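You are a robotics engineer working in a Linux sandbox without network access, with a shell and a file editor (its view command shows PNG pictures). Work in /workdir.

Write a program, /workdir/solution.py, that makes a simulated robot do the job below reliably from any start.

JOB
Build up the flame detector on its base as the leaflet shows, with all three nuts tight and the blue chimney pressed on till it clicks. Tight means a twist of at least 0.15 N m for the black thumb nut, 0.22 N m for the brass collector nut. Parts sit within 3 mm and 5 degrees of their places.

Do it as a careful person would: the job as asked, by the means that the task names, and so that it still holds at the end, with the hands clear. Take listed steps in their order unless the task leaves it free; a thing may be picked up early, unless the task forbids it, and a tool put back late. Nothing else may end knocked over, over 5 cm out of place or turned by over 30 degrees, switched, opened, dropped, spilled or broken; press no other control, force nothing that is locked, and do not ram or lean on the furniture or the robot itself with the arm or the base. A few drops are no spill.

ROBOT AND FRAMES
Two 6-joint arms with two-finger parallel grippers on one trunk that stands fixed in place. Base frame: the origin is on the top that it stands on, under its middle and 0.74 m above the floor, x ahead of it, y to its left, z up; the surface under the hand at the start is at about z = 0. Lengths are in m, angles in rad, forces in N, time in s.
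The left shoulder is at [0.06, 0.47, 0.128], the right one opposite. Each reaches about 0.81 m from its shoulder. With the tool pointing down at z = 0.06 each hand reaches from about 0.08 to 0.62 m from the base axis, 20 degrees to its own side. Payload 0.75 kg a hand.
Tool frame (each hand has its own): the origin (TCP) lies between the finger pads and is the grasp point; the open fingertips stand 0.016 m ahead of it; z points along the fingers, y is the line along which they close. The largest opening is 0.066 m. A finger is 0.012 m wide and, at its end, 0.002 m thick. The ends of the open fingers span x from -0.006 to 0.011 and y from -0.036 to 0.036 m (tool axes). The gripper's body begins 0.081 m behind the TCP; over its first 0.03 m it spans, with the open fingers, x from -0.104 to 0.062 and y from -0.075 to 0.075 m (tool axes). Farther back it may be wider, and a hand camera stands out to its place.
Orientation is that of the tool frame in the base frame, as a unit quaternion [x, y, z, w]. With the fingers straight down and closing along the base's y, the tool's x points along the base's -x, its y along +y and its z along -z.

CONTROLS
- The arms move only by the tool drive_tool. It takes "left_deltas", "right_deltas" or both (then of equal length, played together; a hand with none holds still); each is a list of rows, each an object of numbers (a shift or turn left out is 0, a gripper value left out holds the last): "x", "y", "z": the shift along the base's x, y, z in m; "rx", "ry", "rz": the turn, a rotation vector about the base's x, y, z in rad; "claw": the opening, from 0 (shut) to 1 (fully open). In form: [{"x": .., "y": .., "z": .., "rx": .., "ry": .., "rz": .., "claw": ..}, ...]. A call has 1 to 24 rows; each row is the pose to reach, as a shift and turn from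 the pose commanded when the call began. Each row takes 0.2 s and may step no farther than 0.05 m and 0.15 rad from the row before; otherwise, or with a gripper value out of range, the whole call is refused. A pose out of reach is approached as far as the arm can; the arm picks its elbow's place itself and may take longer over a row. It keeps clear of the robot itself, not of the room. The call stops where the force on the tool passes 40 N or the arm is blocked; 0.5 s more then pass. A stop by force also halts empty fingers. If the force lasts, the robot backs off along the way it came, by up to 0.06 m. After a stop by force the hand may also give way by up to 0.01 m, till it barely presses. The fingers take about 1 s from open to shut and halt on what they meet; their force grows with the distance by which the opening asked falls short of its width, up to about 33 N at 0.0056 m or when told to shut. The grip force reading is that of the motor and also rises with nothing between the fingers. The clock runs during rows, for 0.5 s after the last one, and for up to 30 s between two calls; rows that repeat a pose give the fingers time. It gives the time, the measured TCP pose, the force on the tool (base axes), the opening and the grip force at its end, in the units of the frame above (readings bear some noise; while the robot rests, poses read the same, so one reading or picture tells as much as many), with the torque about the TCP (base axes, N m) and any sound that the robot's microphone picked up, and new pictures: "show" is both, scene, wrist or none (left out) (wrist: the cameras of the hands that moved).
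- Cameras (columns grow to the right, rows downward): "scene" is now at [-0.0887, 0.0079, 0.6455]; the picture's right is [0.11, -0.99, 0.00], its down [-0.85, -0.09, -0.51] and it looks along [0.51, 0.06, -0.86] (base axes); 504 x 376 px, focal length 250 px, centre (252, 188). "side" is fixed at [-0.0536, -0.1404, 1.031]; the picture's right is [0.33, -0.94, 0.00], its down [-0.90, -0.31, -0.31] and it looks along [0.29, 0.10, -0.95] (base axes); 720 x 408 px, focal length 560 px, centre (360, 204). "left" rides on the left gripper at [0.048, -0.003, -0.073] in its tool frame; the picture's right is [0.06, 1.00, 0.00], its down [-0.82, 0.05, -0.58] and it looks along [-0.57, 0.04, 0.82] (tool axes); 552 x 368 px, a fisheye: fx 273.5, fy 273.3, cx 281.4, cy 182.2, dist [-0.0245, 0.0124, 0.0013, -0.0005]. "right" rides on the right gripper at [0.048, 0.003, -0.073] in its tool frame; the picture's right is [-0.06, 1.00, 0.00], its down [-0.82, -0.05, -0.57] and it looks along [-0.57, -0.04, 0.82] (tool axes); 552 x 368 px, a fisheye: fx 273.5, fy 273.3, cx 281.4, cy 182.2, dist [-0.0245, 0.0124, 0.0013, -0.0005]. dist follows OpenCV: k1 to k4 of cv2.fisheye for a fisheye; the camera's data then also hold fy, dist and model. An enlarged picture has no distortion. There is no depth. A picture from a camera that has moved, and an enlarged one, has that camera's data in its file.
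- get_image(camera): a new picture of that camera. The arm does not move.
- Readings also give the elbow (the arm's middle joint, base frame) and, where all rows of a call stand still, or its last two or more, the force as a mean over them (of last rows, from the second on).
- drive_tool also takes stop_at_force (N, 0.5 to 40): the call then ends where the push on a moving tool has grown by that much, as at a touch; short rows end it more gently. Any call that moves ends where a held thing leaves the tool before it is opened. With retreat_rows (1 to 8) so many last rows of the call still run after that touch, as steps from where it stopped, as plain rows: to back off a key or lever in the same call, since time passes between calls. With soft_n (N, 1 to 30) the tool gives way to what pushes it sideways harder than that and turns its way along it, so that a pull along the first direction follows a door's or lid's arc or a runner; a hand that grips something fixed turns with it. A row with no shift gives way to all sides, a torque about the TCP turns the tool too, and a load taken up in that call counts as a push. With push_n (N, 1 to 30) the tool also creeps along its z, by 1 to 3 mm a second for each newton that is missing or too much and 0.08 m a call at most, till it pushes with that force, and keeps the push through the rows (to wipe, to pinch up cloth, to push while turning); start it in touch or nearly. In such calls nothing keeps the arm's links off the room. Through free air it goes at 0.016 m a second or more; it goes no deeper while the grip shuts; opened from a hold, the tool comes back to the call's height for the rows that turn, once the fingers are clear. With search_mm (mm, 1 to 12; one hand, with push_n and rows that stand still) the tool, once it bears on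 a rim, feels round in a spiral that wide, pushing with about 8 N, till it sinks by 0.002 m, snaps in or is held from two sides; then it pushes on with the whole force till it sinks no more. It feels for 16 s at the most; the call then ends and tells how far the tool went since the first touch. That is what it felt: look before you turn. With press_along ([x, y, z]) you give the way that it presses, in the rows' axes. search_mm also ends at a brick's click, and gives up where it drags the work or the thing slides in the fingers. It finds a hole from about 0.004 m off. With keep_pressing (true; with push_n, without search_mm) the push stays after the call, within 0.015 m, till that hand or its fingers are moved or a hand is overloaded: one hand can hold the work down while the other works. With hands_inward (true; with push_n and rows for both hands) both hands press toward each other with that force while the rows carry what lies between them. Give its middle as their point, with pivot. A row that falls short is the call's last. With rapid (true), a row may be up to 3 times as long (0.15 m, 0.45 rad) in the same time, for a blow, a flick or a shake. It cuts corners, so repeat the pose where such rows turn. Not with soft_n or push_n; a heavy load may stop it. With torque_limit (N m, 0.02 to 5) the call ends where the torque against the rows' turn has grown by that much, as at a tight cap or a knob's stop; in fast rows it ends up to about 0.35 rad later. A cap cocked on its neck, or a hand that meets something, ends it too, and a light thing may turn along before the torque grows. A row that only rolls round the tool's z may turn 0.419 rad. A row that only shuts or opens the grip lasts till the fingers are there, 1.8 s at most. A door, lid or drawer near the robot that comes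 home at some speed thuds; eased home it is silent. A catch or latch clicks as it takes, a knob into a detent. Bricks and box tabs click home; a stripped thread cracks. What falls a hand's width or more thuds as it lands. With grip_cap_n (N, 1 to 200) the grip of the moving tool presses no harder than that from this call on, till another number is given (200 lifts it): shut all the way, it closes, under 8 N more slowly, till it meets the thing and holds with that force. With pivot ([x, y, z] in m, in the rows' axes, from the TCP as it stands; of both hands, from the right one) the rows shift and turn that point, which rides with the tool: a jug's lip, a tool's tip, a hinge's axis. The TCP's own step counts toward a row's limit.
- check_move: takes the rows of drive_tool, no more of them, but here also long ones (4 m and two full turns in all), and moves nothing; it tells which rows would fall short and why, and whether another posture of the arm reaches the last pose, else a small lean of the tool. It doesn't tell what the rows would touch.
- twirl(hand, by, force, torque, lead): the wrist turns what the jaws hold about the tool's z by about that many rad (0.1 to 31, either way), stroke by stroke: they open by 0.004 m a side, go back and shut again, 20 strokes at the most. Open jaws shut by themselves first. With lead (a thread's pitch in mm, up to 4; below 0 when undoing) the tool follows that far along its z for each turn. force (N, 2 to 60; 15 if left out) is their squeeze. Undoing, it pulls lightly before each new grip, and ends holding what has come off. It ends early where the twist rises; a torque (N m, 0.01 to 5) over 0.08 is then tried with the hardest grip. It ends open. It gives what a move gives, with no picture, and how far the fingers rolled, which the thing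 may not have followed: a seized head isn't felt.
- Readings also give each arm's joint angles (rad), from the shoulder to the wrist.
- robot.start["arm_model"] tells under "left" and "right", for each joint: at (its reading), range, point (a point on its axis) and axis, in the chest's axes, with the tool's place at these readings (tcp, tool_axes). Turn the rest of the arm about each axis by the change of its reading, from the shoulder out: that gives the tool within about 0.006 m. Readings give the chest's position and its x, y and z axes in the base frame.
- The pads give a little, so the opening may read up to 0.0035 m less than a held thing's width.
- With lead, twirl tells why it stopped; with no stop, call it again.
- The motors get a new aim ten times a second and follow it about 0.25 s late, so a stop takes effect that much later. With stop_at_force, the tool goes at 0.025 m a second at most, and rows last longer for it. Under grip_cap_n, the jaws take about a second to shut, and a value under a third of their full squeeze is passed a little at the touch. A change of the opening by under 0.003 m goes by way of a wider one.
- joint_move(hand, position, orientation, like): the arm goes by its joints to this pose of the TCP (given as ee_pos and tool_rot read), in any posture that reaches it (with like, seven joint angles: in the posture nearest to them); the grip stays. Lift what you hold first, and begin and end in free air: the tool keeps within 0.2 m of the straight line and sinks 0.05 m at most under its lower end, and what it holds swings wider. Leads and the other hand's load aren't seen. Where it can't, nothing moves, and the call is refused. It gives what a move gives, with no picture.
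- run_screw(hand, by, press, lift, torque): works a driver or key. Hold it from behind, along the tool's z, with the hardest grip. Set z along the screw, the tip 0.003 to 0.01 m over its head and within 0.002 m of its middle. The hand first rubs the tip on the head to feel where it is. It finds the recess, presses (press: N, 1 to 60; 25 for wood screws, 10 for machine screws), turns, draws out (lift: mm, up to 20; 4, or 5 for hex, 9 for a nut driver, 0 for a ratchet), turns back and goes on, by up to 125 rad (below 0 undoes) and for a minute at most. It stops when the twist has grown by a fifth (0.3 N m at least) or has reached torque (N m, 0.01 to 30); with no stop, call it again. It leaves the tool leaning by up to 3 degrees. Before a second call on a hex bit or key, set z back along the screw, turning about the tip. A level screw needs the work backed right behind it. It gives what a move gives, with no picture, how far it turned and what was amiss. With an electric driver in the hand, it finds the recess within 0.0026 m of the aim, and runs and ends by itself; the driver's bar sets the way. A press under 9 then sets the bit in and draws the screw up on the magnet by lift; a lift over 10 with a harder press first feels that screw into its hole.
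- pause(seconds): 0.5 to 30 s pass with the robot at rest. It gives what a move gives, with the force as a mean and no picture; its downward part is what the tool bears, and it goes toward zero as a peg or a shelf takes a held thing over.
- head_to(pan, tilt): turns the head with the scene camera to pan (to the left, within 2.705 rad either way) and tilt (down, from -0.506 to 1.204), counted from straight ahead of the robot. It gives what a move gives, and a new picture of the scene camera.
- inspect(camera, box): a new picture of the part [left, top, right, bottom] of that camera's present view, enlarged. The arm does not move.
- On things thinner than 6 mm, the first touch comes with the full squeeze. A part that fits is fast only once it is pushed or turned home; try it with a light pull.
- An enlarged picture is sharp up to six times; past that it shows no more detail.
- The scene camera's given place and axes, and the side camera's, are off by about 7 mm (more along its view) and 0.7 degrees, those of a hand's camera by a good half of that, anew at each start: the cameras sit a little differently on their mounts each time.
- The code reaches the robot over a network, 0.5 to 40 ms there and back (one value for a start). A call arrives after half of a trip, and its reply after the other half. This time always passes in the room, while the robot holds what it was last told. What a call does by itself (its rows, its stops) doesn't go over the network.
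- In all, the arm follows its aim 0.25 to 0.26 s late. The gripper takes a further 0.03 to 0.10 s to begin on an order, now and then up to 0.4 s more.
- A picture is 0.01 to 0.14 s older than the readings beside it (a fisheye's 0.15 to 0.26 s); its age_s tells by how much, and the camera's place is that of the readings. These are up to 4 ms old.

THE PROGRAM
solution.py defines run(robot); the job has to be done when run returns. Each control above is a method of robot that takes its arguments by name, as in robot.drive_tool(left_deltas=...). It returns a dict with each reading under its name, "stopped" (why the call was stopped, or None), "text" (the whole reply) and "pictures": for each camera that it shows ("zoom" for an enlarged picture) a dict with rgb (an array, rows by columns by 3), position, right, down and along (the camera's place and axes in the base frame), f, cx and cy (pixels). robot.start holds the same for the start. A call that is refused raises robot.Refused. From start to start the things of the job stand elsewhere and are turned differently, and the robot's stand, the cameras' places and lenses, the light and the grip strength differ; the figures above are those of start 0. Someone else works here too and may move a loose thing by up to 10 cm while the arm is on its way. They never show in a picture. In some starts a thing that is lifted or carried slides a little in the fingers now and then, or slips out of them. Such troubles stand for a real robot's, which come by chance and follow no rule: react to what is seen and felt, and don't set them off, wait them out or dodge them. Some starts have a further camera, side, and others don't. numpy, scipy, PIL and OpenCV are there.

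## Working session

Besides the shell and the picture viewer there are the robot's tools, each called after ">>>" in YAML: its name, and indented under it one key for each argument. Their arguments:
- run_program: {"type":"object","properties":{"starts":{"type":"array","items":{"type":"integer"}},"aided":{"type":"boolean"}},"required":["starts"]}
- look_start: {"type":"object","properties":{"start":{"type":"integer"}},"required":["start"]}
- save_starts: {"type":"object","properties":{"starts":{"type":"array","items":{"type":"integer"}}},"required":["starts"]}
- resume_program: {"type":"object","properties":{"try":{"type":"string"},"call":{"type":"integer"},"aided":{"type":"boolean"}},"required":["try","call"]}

Start 0 reads:
t: 0.0
left_ee_pos: [0.3435, 0.0765, 0.2225]
left_tool_rot: [0.003, 1.0, 0.006, -0.004]
left_contact_force: [-0.4, 0.4, 0.3]
left_ft_torque: [-0.04, -0.02, 0.04]
left_grip_width: 0.066
left_grip_force: 0.0
left_joint angles: [0.946, 0.49, 0.0, 0.888, 0.0, 1.78, 0.941]
left_elbow: [0.174, 0.3102, 0.3634]
right_ee_pos: [0.3823, -0.2521, 0.2242]
right_tool_rot: [-0.003, 1.0, -0.004, -0.005]
right_contact_force: [0.5, 0.4, 0.3]
right_ft_torque: [0.0, 0.05, 0.03]
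right_grip_width: 0.0662
right_grip_force: 0.0
right_joint angles: [0.595, 0.11, 0.0, 1.447, 0.0, 1.599, 0.59]
right_elbow: [0.1348, -0.4181, 0.4169]
chest position: [0.0, 0.0001, 0.1279]
chest axes: [[1.0, 0.0, 0.0], [0.0, 1.0, 0.0], [0.0, 0.0, 1.0]]
head pan, tilt: [0.11, 1.035]
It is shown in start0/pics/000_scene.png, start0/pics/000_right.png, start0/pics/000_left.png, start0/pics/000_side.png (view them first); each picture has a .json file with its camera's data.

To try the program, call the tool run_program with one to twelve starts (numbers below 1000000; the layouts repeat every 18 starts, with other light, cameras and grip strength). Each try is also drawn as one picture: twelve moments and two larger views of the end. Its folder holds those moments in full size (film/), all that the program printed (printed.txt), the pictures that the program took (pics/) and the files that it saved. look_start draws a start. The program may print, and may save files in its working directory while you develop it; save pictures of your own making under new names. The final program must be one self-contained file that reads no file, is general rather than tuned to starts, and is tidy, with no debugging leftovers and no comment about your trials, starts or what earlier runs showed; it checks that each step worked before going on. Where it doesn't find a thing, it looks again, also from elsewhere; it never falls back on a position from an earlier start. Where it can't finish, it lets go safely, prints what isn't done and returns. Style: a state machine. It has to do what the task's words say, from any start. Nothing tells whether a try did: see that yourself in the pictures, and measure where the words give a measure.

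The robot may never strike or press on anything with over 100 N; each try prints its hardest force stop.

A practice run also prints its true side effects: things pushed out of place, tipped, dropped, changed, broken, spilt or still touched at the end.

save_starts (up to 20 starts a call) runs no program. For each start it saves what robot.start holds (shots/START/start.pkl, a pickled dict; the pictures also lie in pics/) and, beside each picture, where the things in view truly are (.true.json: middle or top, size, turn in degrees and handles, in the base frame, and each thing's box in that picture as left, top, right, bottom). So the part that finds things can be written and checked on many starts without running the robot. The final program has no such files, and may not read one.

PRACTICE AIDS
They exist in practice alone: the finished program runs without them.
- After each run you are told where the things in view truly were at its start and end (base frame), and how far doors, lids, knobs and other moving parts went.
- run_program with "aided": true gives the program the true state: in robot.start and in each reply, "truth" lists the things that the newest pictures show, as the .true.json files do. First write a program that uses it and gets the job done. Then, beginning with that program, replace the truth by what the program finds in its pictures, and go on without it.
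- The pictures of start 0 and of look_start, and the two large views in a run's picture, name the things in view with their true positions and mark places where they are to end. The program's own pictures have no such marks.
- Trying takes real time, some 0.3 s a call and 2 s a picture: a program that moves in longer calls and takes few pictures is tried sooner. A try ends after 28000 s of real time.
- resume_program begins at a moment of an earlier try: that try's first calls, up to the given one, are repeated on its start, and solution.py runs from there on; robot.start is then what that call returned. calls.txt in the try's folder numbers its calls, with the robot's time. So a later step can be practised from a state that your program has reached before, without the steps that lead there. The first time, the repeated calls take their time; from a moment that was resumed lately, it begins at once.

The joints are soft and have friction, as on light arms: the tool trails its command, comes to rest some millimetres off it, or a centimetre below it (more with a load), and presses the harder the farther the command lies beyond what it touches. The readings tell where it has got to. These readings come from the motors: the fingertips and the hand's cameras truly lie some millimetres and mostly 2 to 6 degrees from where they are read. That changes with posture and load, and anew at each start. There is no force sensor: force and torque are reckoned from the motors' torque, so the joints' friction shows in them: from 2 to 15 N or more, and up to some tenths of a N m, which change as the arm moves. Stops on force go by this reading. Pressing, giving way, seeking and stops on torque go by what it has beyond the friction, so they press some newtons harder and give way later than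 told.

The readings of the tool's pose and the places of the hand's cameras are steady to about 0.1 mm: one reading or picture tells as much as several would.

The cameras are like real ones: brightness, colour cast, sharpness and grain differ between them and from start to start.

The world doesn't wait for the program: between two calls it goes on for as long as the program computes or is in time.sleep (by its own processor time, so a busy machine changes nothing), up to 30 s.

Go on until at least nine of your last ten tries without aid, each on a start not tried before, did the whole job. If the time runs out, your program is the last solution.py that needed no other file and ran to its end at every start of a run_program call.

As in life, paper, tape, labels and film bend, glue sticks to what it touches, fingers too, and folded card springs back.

```bash
cd /workdir; ls -laR . | head -50; cat start0/pics/*.json; nproc; free -g
```

```text
.:
total 16
drwxr-xr-x  4 agent agent 4096 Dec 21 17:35 .
drwxr-xr-x 22 root  root  4096 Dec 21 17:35 ..
drwxr-xr-x  2 agent agent 4096 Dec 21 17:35 pics
drwxr-xr-x  3 agent agent 4096 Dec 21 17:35 start0

./pics:
total 8
drwxr-xr-x 2 agent agent 4096 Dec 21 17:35 .
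drwxr-xr-x 4 agent agent 4096 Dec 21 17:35 ..

./start0:
total 12
drwxr-xr-x 3 agent agent 4096 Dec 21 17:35 .
drwxr-xr-x 4 agent agent 4096 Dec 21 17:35 ..
drwxr-xr-x 2 agent agent 4096 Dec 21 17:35 pics

./start0/pics:
total 1300
drwxr-xr-x 2 agent agent   4096 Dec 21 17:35 .
drwxr-xr-x 3 agent agent   4096 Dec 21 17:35 ..
-rw-r--r-- 1 agent agent    274 Jan  1  1970 000_left.json
-rw-r--r-- 1 agent agent 291734 Jan  1  1970 000_left.png
-rw-r--r-- 1 agent agent    276 Jan  1  1970 000_right.json
-rw-r--r-- 1 agent agent 276832 Jan  1  1970 000_right.png
-rw-r--r-- 1 agent agent    198 Jan  1  1970 000_scene.json
-rw-r--r-- 1 agent agent 300154 Jan  1  1970 000_scene.png
-rw-r--r-- 1 agent agent    199 Jan  1  1970 000_side.json
-rw-r--r-- 1 agent agent 427141 Jan  1  1970 000_side.png
{"position": [0.2967, 0.073, 0.2966], "right": [-0.0551, 0.9984, 0.0135], "down": [0.8218, 0.0378, 0.5686], "along": [0.5672, 0.0425, -0.8225], "f": 273.5, "cx": 281.4, "cy": 182.2, "fy": 273.3, "dist": [-0.0245, 0.0124, 0.0013, -0.0005], "model": "fisheye", "age_s": 0.234}{"position": [0.3356, -0.2477, 0.297], "right": [0.0545, 0.9984, -0.0087], "down": [0.8233, -0.0399, 0.566], "along": [0.5649, -0.0381, -0.8243], "f": 273.5, "cx": 281.4, "cy": 182.2, "fy": 273.3, "dist": [-0.0245, 0.0124, 0.0013, -0.0005], "model": "fisheye", "age_s": 0.229}{"position": [-0.0887, 0.0079, 0.6455], "right": [0.1103, -0.9939, 0.0], "down": [-0.8542, -0.0948, -0.5112], "along": [0.5081, 0.0564, -0.8595], "f": 250.4, "cx": 252.0, "cy": 188.0, "age_s": 0.03}{"position": [-0.0536, -0.1404, 1.031], "right": [0.3301, -0.9439, 0.0], "down": [-0.8989, -0.3144, -0.3053], "along": [0.2882, 0.1008, -0.9523], "f": 560.5, "cx": 360.0, "cy": 204.0, "age_s": 0.082}2
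               total        used        free      shared  buff/cache   available
Mem:               3           0           3           0           0           3
Swap:              0           0           0
```

View /workdir/start0/pics/000_scene.png

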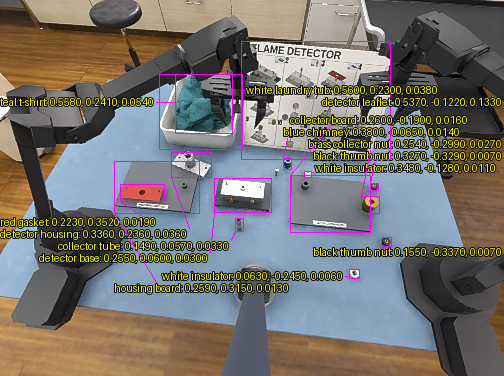

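View /workdir/start0/pics/000_side.png

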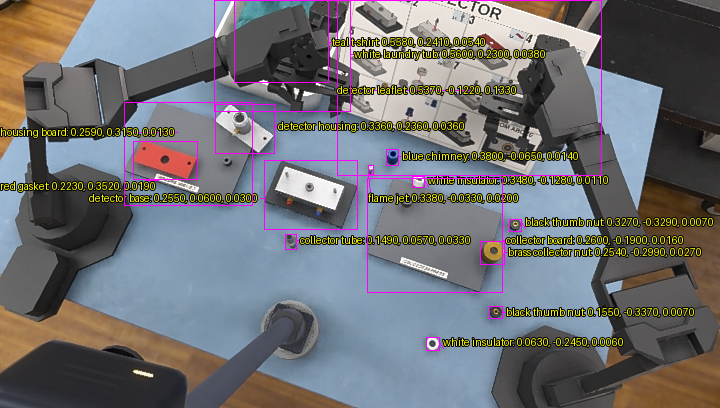

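View /workdir/start0/pics/000_left.png

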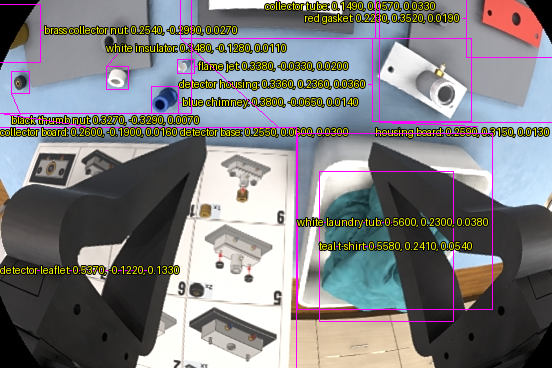

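View /workdir/start0/pics/000_right.png

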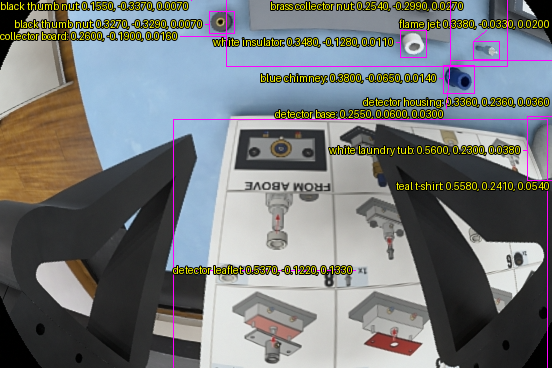

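>>> save_starts:
  starts: [0,1,2,3,4,5,6,7,8,9,10,11,12,13,14,15,16,17]

```text
shots/0: start.pkl, pics/000_scene.true.json, pics/000_right.true.json, pics/000_left.true.json, pics/000_side.true.json
shots/1: start.pkl, pics/000_scene.true.json, pics/000_right.true.json, pics/000_left.true.json, pics/000_side.true.json
shots/2: start.pkl, pics/000_scene.true.json, pics/000_right.true.json, pics/000_left.true.json, pics/000_side.true.json
shots/3: start.pkl, pics/000_scene.true.json, pics/000_right.true.json, pics/000_left.true.json, pics/000_side.true.json
shots/4: start.pkl, pics/000_scene.true.json, pics/000_right.true.json, pics/000_left.true.json, pics/000_side.true.json
shots/5: start.pkl, pics/000_scene.true.json, pics/000_right.true.json, pics/000_left.true.json, pics/000_side.true.json
shots/6: start.pkl, pics/000_scene.true.json, pics/000_right.true.json, pics/000_left.true.json, pics/000_side.true.json
shots/7: start.pkl, pics/000_scene.true.json, pics/000_right.true.json, pics/000_left.true.json, pics/000_side.true.json
shots/8: start.pkl, pics/000_scene.true.json, pics/000_right.true.json, pics/000_left.true.json, pics/000_side.true.json
shots/9: start.pkl, pics/000_scene.true.json, pics/000_right.true.json, pics/000_left.true.json, pics/000_side.true.json
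shots/10: start.pkl, pics/000_scene.true.json, pics/000_right.true.json, pics/000_left.true.json, pics/000_side.true.json
shots/11: start.pkl, pics/000_scene.true.json, pics/000_right.true.json, pics/000_left.true.json, pics/000_side.true.json
shots/12: start.pkl, pics/000_scene.true.json, pics/000_right.true.json, pics/000_left.true.json, pics/000_side.true.json
shots/13: start.pkl, pics/000_scene.true.json, pics/000_right.true.json, pics/000_left.true.json, pics/000_side.true.json
shots/14: start.pkl, pics/000_scene.true.json, pics/000_right.true.json, pics/000_left.true.json, pics/000_side.true.json
shots/15: start.pkl, pics/000_scene.true.json, pics/000_right.true.json, pics/000_left.true.json, pics/000_side.true.json
shots/16: start.pkl, pics/000_scene.true.json, pics/000_right.true.json, pics/000_left.true.json, pics/000_side.true.json
shots/17: start.pkl, pics/000_scene.true.json, pics/000_right.true.json, pics/000_left.true.json, pics/000_side.true.json
```

```bash
cd /workdir; ls -la shots/0 shots/0/pics; cat shots/0/pics/000_scene.true.json; echo; python3 -c "
import pickle
s=pickle.load(open('shots/0/start.pkl','rb'))
for k,v in s.items():
    if k=='pictures':
        for c,p in v.items(): print(c,{a:(b if a!='rgb' else b.shape) for a,b in p.items()})
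    else: print(k,v)
"; python3 -V; pip list 2>/dev/null
```

```text
shots/0:
total 2624
drwxr-xr-x  3 agent agent    4096 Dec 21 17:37 .
drwxr-xr-x 20 agent agent    4096 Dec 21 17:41 ..
drwxr-xr-x  2 agent agent    4096 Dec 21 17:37 pics
-rw-r--r--  1 agent agent 2673938 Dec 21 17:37 start.pkl

shots/0/pics:
total 1248
drwxr-xr-x 2 agent agent   4096 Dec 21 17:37 .
drwxr-xr-x 3 agent agent   4096 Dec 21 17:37 ..
-rw-r--r-- 1 agent agent    274 Jan  1  1970 000_left.json
-rw-r--r-- 1 agent agent 271245 Jan  1  1970 000_left.png
-rw-r--r-- 1 agent agent   2770 Jan  1  1970 000_left.true.json
-rw-r--r-- 1 agent agent    276 Jan  1  1970 000_right.json
-rw-r--r-- 1 agent agent 260343 Jan  1  1970 000_right.png
-rw-r--r-- 1 agent agent   2719 Jan  1  1970 000_right.true.json
-rw-r--r-- 1 agent agent    198 Jan  1  1970 000_scene.json
-rw-r--r-- 1 agent agent 283811 Jan  1  1970 000_scene.png
-rw-r--r-- 1 agent agent   2812 Jan  1  1970 000_scene.true.json
-rw-r--r-- 1 agent agent    199 Jan  1  1970 000_side.json
-rw-r--r-- 1 agent agent 413242 Jan  1  1970 000_side.png
-rw-r--r-- 1 agent agent   2837 Jan  1  1970 000_side.true.json
{"time_s": 0.0, "things": [{"name": "flame jet", "centre": [0.338, -0.033, 0.02], "size": [0.01, 0.01, 0.04], "yaw": -18.0, "tilt": 0, "foot_top_z": [0.0, 0.04]}, {"name": "red gasket", "centre": [0.223, 0.352, 0.019], "size": [0.116, 0.046, 0.002], "yaw": -89.0, "tilt": 0, "foot_top_z": [0.018, 0.02], "box": [120, 184, 164, 201]}, {"name": "detector housing", "centre": [0.336, 0.236, 0.036], "size": [0.116, 0.05, 0.052], "yaw": -108.0, "tilt": 0, "foot_top_z": [0.01, 0.062], "box": [171, 152, 211, 177]}, {"name": "white insulator", "centre": [0.348, -0.128, 0.011], "size": [0.022, 0.022, 0.012], "yaw": 129.0, "tilt": 40, "foot_top_z": [-0.003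, 0.026], "box": [304, 171, 311, 177]}, {"name": "collector tube", "centre": [0.149, 0.057, 0.033], "size": [0.021, 0.021, 0.065], "yaw": -52.0, "tilt": 0, "foot_top_z": [0.0, 0.065], "box": [235, 218, 243, 231]}, {"name": "white insulator", "centre": [0.063, -0.245, 0.006], "size": [0.022, 0.022, 0.012], "yaw": 155.0, "tilt": 0, "foot_top_z": [0.0, 0.012], "box": [349, 269, 359, 278]}, {"name": "black thumb nut", "centre": [0.327, -0.329, 0.007], "size": [0.022, 0.022, 0.014], "yaw": 52.0, "tilt": 0, "foot_top_z": [0.0, 0.014], "box": [370, 183, 378, 190]}, {"name": "black thumb nut", "centre": [0.155, -0.337, 0.007], "size": [0.022, 0.022, 0.014], "yaw": -126.0, "tilt": 0, "foot_top_z": [0.0, 0.014], "box": [381, 237, 391, 246]}, {"name": "brass collector nut", "centre": [0.254, -0.299, 0.027], "size": [0.038, 0.038, 0.034], "yaw": -146.0, "tilt": 0, "foot_top_z": [0.01, 0.044], "box": [361, 196, 379, 213]}, {"name": "blue chimney", "centre": [0.38, -0.065, 0.014], "size": [0.024, 0.024, 0.028], "yaw": -178.0, "tilt": 0, "foot_top_z": [0.0, 0.028], "box": [283, 158, 291, 169]}, {"name": "detector base", "centre": [0.255, 0.06, 0.03], "size": [0.16, 0.09, 0.06], "yaw": -90.0, "tilt": 0, "foot_top_z": [0.0, 0.06], "box": [214, 178, 271, 212]}, {"name": "detector leaflet", "centre": [0.537, -0.122, 0.133], "size": [0.42, 0.193, 0.265], "yaw": -92.0, "tilt": 0, "foot_top_z": [0.0, 0.265], "box": [241, 41, 390, 159]}, {"name": "collector board", "centre": [0.26, -0.19, 0.016], "size": [0.22, 0.16, 0.032], "yaw": -90.0, "tilt": 0, "foot_top_z": [0.0, 0.032], "box": [290, 175, 370, 232]}, {"name": "teal t-shirt", "centre": [0.558, 0.241, 0.054], "corners": [[0.448, 0.206, 0.02], [0.652, 0.162, 0.069], [0.673, 0.318, 0.017], [0.459, 0.311, 0.016]], "top_z": 0.151, "box": [175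, 74, 232, 133]}, {"name": "housing board", "centre": [0.259, 0.315, 0.013], "size": [0.22, 0.16, 0.025], "yaw": -89.0, "tilt": 0, "foot_top_z": [0.0, 0.025], "box": [114, 161, 199, 213]}, {"name": "white laundry tub", "centre": [0.56, 0.23, 0.038], "size": [0.23, 0.28, 0.075], "yaw": -90.0, "tilt": 0, "foot_top_z": [0.0, 0.075], "box": [159, 74, 242, 149]}]}
stopped None
text t: 0.0
left_ee_pos: [0.3435, 0.0765, 0.2225]
left_tool_rot: [0.003, 1.0, 0.006, -0.004]
left_contact_force: [-0.4, 0.4, 0.3]
left_ft_torque: [-0.04, -0.02, 0.04]
left_grip_width: 0.066
left_grip_force: 0.0
left_joint angles: [0.946, 0.49, 0.0, 0.888, 0.0, 1.78, 0.941]
left_elbow: [0.174, 0.3102, 0.3634]
right_ee_pos: [0.3823, -0.2521, 0.2242]
right_tool_rot: [-0.003, 1.0, -0.004, -0.005]
right_contact_force: [0.5, 0.4, 0.3]
right_ft_torque: [0.0, 0.05, 0.03]
right_grip_width: 0.0662
right_grip_force: 0.0
right_joint angles: [0.595, 0.11, 0.0, 1.447, 0.0, 1.599, 0.59]
right_elbow: [0.1348, -0.4181, 0.4169]
chest position: [0.0, 0.0001, 0.1279]
chest axes: [[1.0, 0.0, 0.0], [0.0, 1.0, 0.0], [0.0, 0.0, 1.0]]
head pan, tilt: [0.11, 1.035]
t 0.0
left_ee_pos [0.3435, 0.0765, 0.2225]
left_tool_rot [0.003, 1.0, 0.006, -0.004]
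left_contact_force [-0.4, 0.4, 0.3]
left_ft_torque [-0.04, -0.02, 0.04]
left_grip_width 0.066
left_grip_force 0.0
left_joint angles [0.946, 0.49, 0.0, 0.888, 0.0, 1.78, 0.941]
left_elbow [0.174, 0.3102, 0.3634]
right_ee_pos [0.3823, -0.2521, 0.2242]
right_tool_rot [-0.003, 1.0, -0.004, -0.005]
right_contact_force [0.5, 0.4, 0.3]
right_ft_torque [0.0, 0.05, 0.03]
right_grip_width 0.0662
right_grip_force 0.0
right_joint angles [0.595, 0.11, 0.0, 1.447, 0.0, 1.599, 0.59]
right_elbow [0.1348, -0.4181, 0.4169]
chest position [0.0, 0.0001, 0.1279]
chest axes [[1.0, 0.0, 0.0], [0.0, 1.0, 0.0], [0.0, 0.0, 1.0]]
head pan, tilt [0.11, 1.035]
scene {'position': array([-0.0887,  0.0079,  0.6455]), 'right': array([ 0.1103, -0.9939,  0.    ]), 'down': array([-0.8542, -0.0948, -0.5112]), 'along': array([ 0.5081,  0.0564, -0.8595]), 'f': 250.4, 'cx': 252.0, 'cy': 188.0, 'age_s': 0.03, 'rgb': (376, 504, 3)}
right {'position': array([ 0.3356, -0.2477,  0.297 ]), 'right': array([ 0.0545,  0.9984, -0.0087]), 'down': array([ 0.8233, -0.0399,  0.566 ]), 'along': array([ 0.5649, -0.0381, -0.8243]), 'f': 273.5, 'cx': 281.4, 'cy': 182.2, 'fy': 273.3, 'dist': array([-0.0245,  0.0124,  0.0013, -0.0005]), 'model': 'fisheye', 'age_s': 0.229, 'rgb': (368, 552, 3)}
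left {'position': array([0.2967, 0.073 , 0.2966]), 'right': array([-0.0551,  0.9984,  0.0135]), 'down': array([0.8218, 0.0378, 0.5686]), 'along': array([ 0.5672,  0.0425, -0.8225]), 'f': 273.5, 'cx': 281.4, 'cy': 182.2, 'fy': 273.3, 'dist': array([-0.0245,  0.0124,  0.0013, -0.0005]), 'model': 'fisheye', 'age_s': 0.234, 'rgb': (368, 552, 3)}
side {'position': array([-0.0536, -0.1404,  1.031 ]), 'right': array([ 0.3301, -0.9439,  0.    ]), 'down': array([-0.8989, -0.3144, -0.3053]), 'along': array([ 0.2882,  0.1008, -0.9523]), 'f': 560.5, 'cx': 360.0, 'cy': 204.0, 'age_s': 0.082, 'rgb': (408, 720, 3)}
arm_model {'left': {'at': [0.94667, 0.48991, 0.0, 0.88785, -0.00052, 1.77954, 0.94056], 'range': [[-3.05433, 3.05433], [-1.81514, 1.22173], [0.0, 0.0], [0.03491, 3.10669], [-3.05433, 3.05433], [-1.8326, 2.19911], [-3.05433, 3.05433]], 'point': [[0.06, 0.47, -0.048], [0.06, 0.47, 0.0], [0.06, 0.47, 0.0], [0.1732, 0.3128, 0.2367], [0.2879, 0.1535, 0.2751], [0.3452, 0.0739, 0.2943], [0.3443, 0.0752, 0.1896]], 'axis': [[0.0, 0.0, -1.0], [0.8115, 0.5843, 0.0], [0.0, 0.0, 0.0], [0.8115, 0.5843, 0.0], [-0.5735, 0.7964, -0.1918], [0.8114, 0.5844, 0.0006], [0.0088, -0.0131, 0.9999]], 'slides': [False, False, False, False, False, False, False], 'tcp': [0.3436, 0.0765, 0.0946], 'tool_axes': [[-1.0, 0.0052, 0.008], [0.0053, 0.9999, 0.0131], [-0.008, 0.0131, -0.9999]]}, 'right': {'at': [0.59446, 0.10961, 0.0, 1.44688, 0.00017, 1.59942, 0.58922], 'range': [[-3.05433, 3.05433], [-1.81514, 1.22173], [0.0, 0.0], [0.03491, 3.10669], [-3.05433, 3.05433], [-1.8326, 2.19911], [-3.05433, 3.05433]], 'point': [[0.06, -0.47, -0.048], [0.06, -0.47, 0.0], [0.06, -0.47, 0.0], [0.1362, -0.4185, 0.2917], [0.3019, -0.3065, 0.2946], [0.3847, -0.2505, 0.296], [0.3835, -0.2513, 0.1913]], 'axis': [[0.0, 0.0,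 1.0], [-0.5601, 0.8284, 0.0], [0.0, 0.0, 0.0], [-0.5601, 0.8284, 0.0], [0.8283, 0.5601, 0.0143], [-0.5601, 0.8284, 0.0002], [-0.0119, -0.0078, -0.9999]], 'slides': [False, False, False, False, False, False, False], 'tcp': [0.3824, -0.252, 0.0963], 'tool_axes': [[-0.9999, -0.0045, 0.0112], [-0.0046, 1.0, -0.0078], [-0.0111, -0.0078, -0.9999]]}}
Python 3.13.15
```

```bash
cd /workdir; python3 -c "
import cv2, numpy as np
ims=[cv2.imread(f'shots/{i}/pics/000_scene.png') for i in range(18)]
print([i.shape for i in ims])
for k in range(2):
    rows=[np.hstack([cv2.resize(ims[k*9+r*3+c],(504,376)) for c in range(3)]) for r in range(3)]
    cv2.imwrite(f'/tmp/m{k}.png',np.vstack(rows))
"; python3 -c "
import numpy, scipy, cv2, PIL; print(numpy.__version__, scipy.__version__, cv2.__version__, PIL.__version__)
import importlib
for m in ['matplotlib','skimage','sklearn','torch','numba','mujoco']:
    try: importlib.import_module(m); print(m,'yes')
    except Exception as e: print(m,'no')
"; which gcc g++
```

```text
[(376, 504, 3), (376, 504, 3), (376, 504, 3), (376, 504, 3), (376, 504, 3), (376, 504, 3), (376, 504, 3), (376, 504, 3), (376, 504, 3), (376, 504, 3), (376, 504, 3), (376, 504, 3), (376, 504, 3), (376, 504, 3), (376, 504, 3), (376, 504, 3), (376, 504, 3), (376, 504, 3)]
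2.3.5 1.16.1 4.12.0 12.3.0
matplotlib no
skimage no
sklearn no
torch no
numba no
mujoco yeswhich: no gcc in (/usr/local/sbin:/usr/local/bin:/usr/sbin:/usr/bin:/sbin:/bin)
which: no g++ in (/usr/local/sbin:/usr/local/bin:/usr/sbin:/usr/bin:/sbin:/bin)
```

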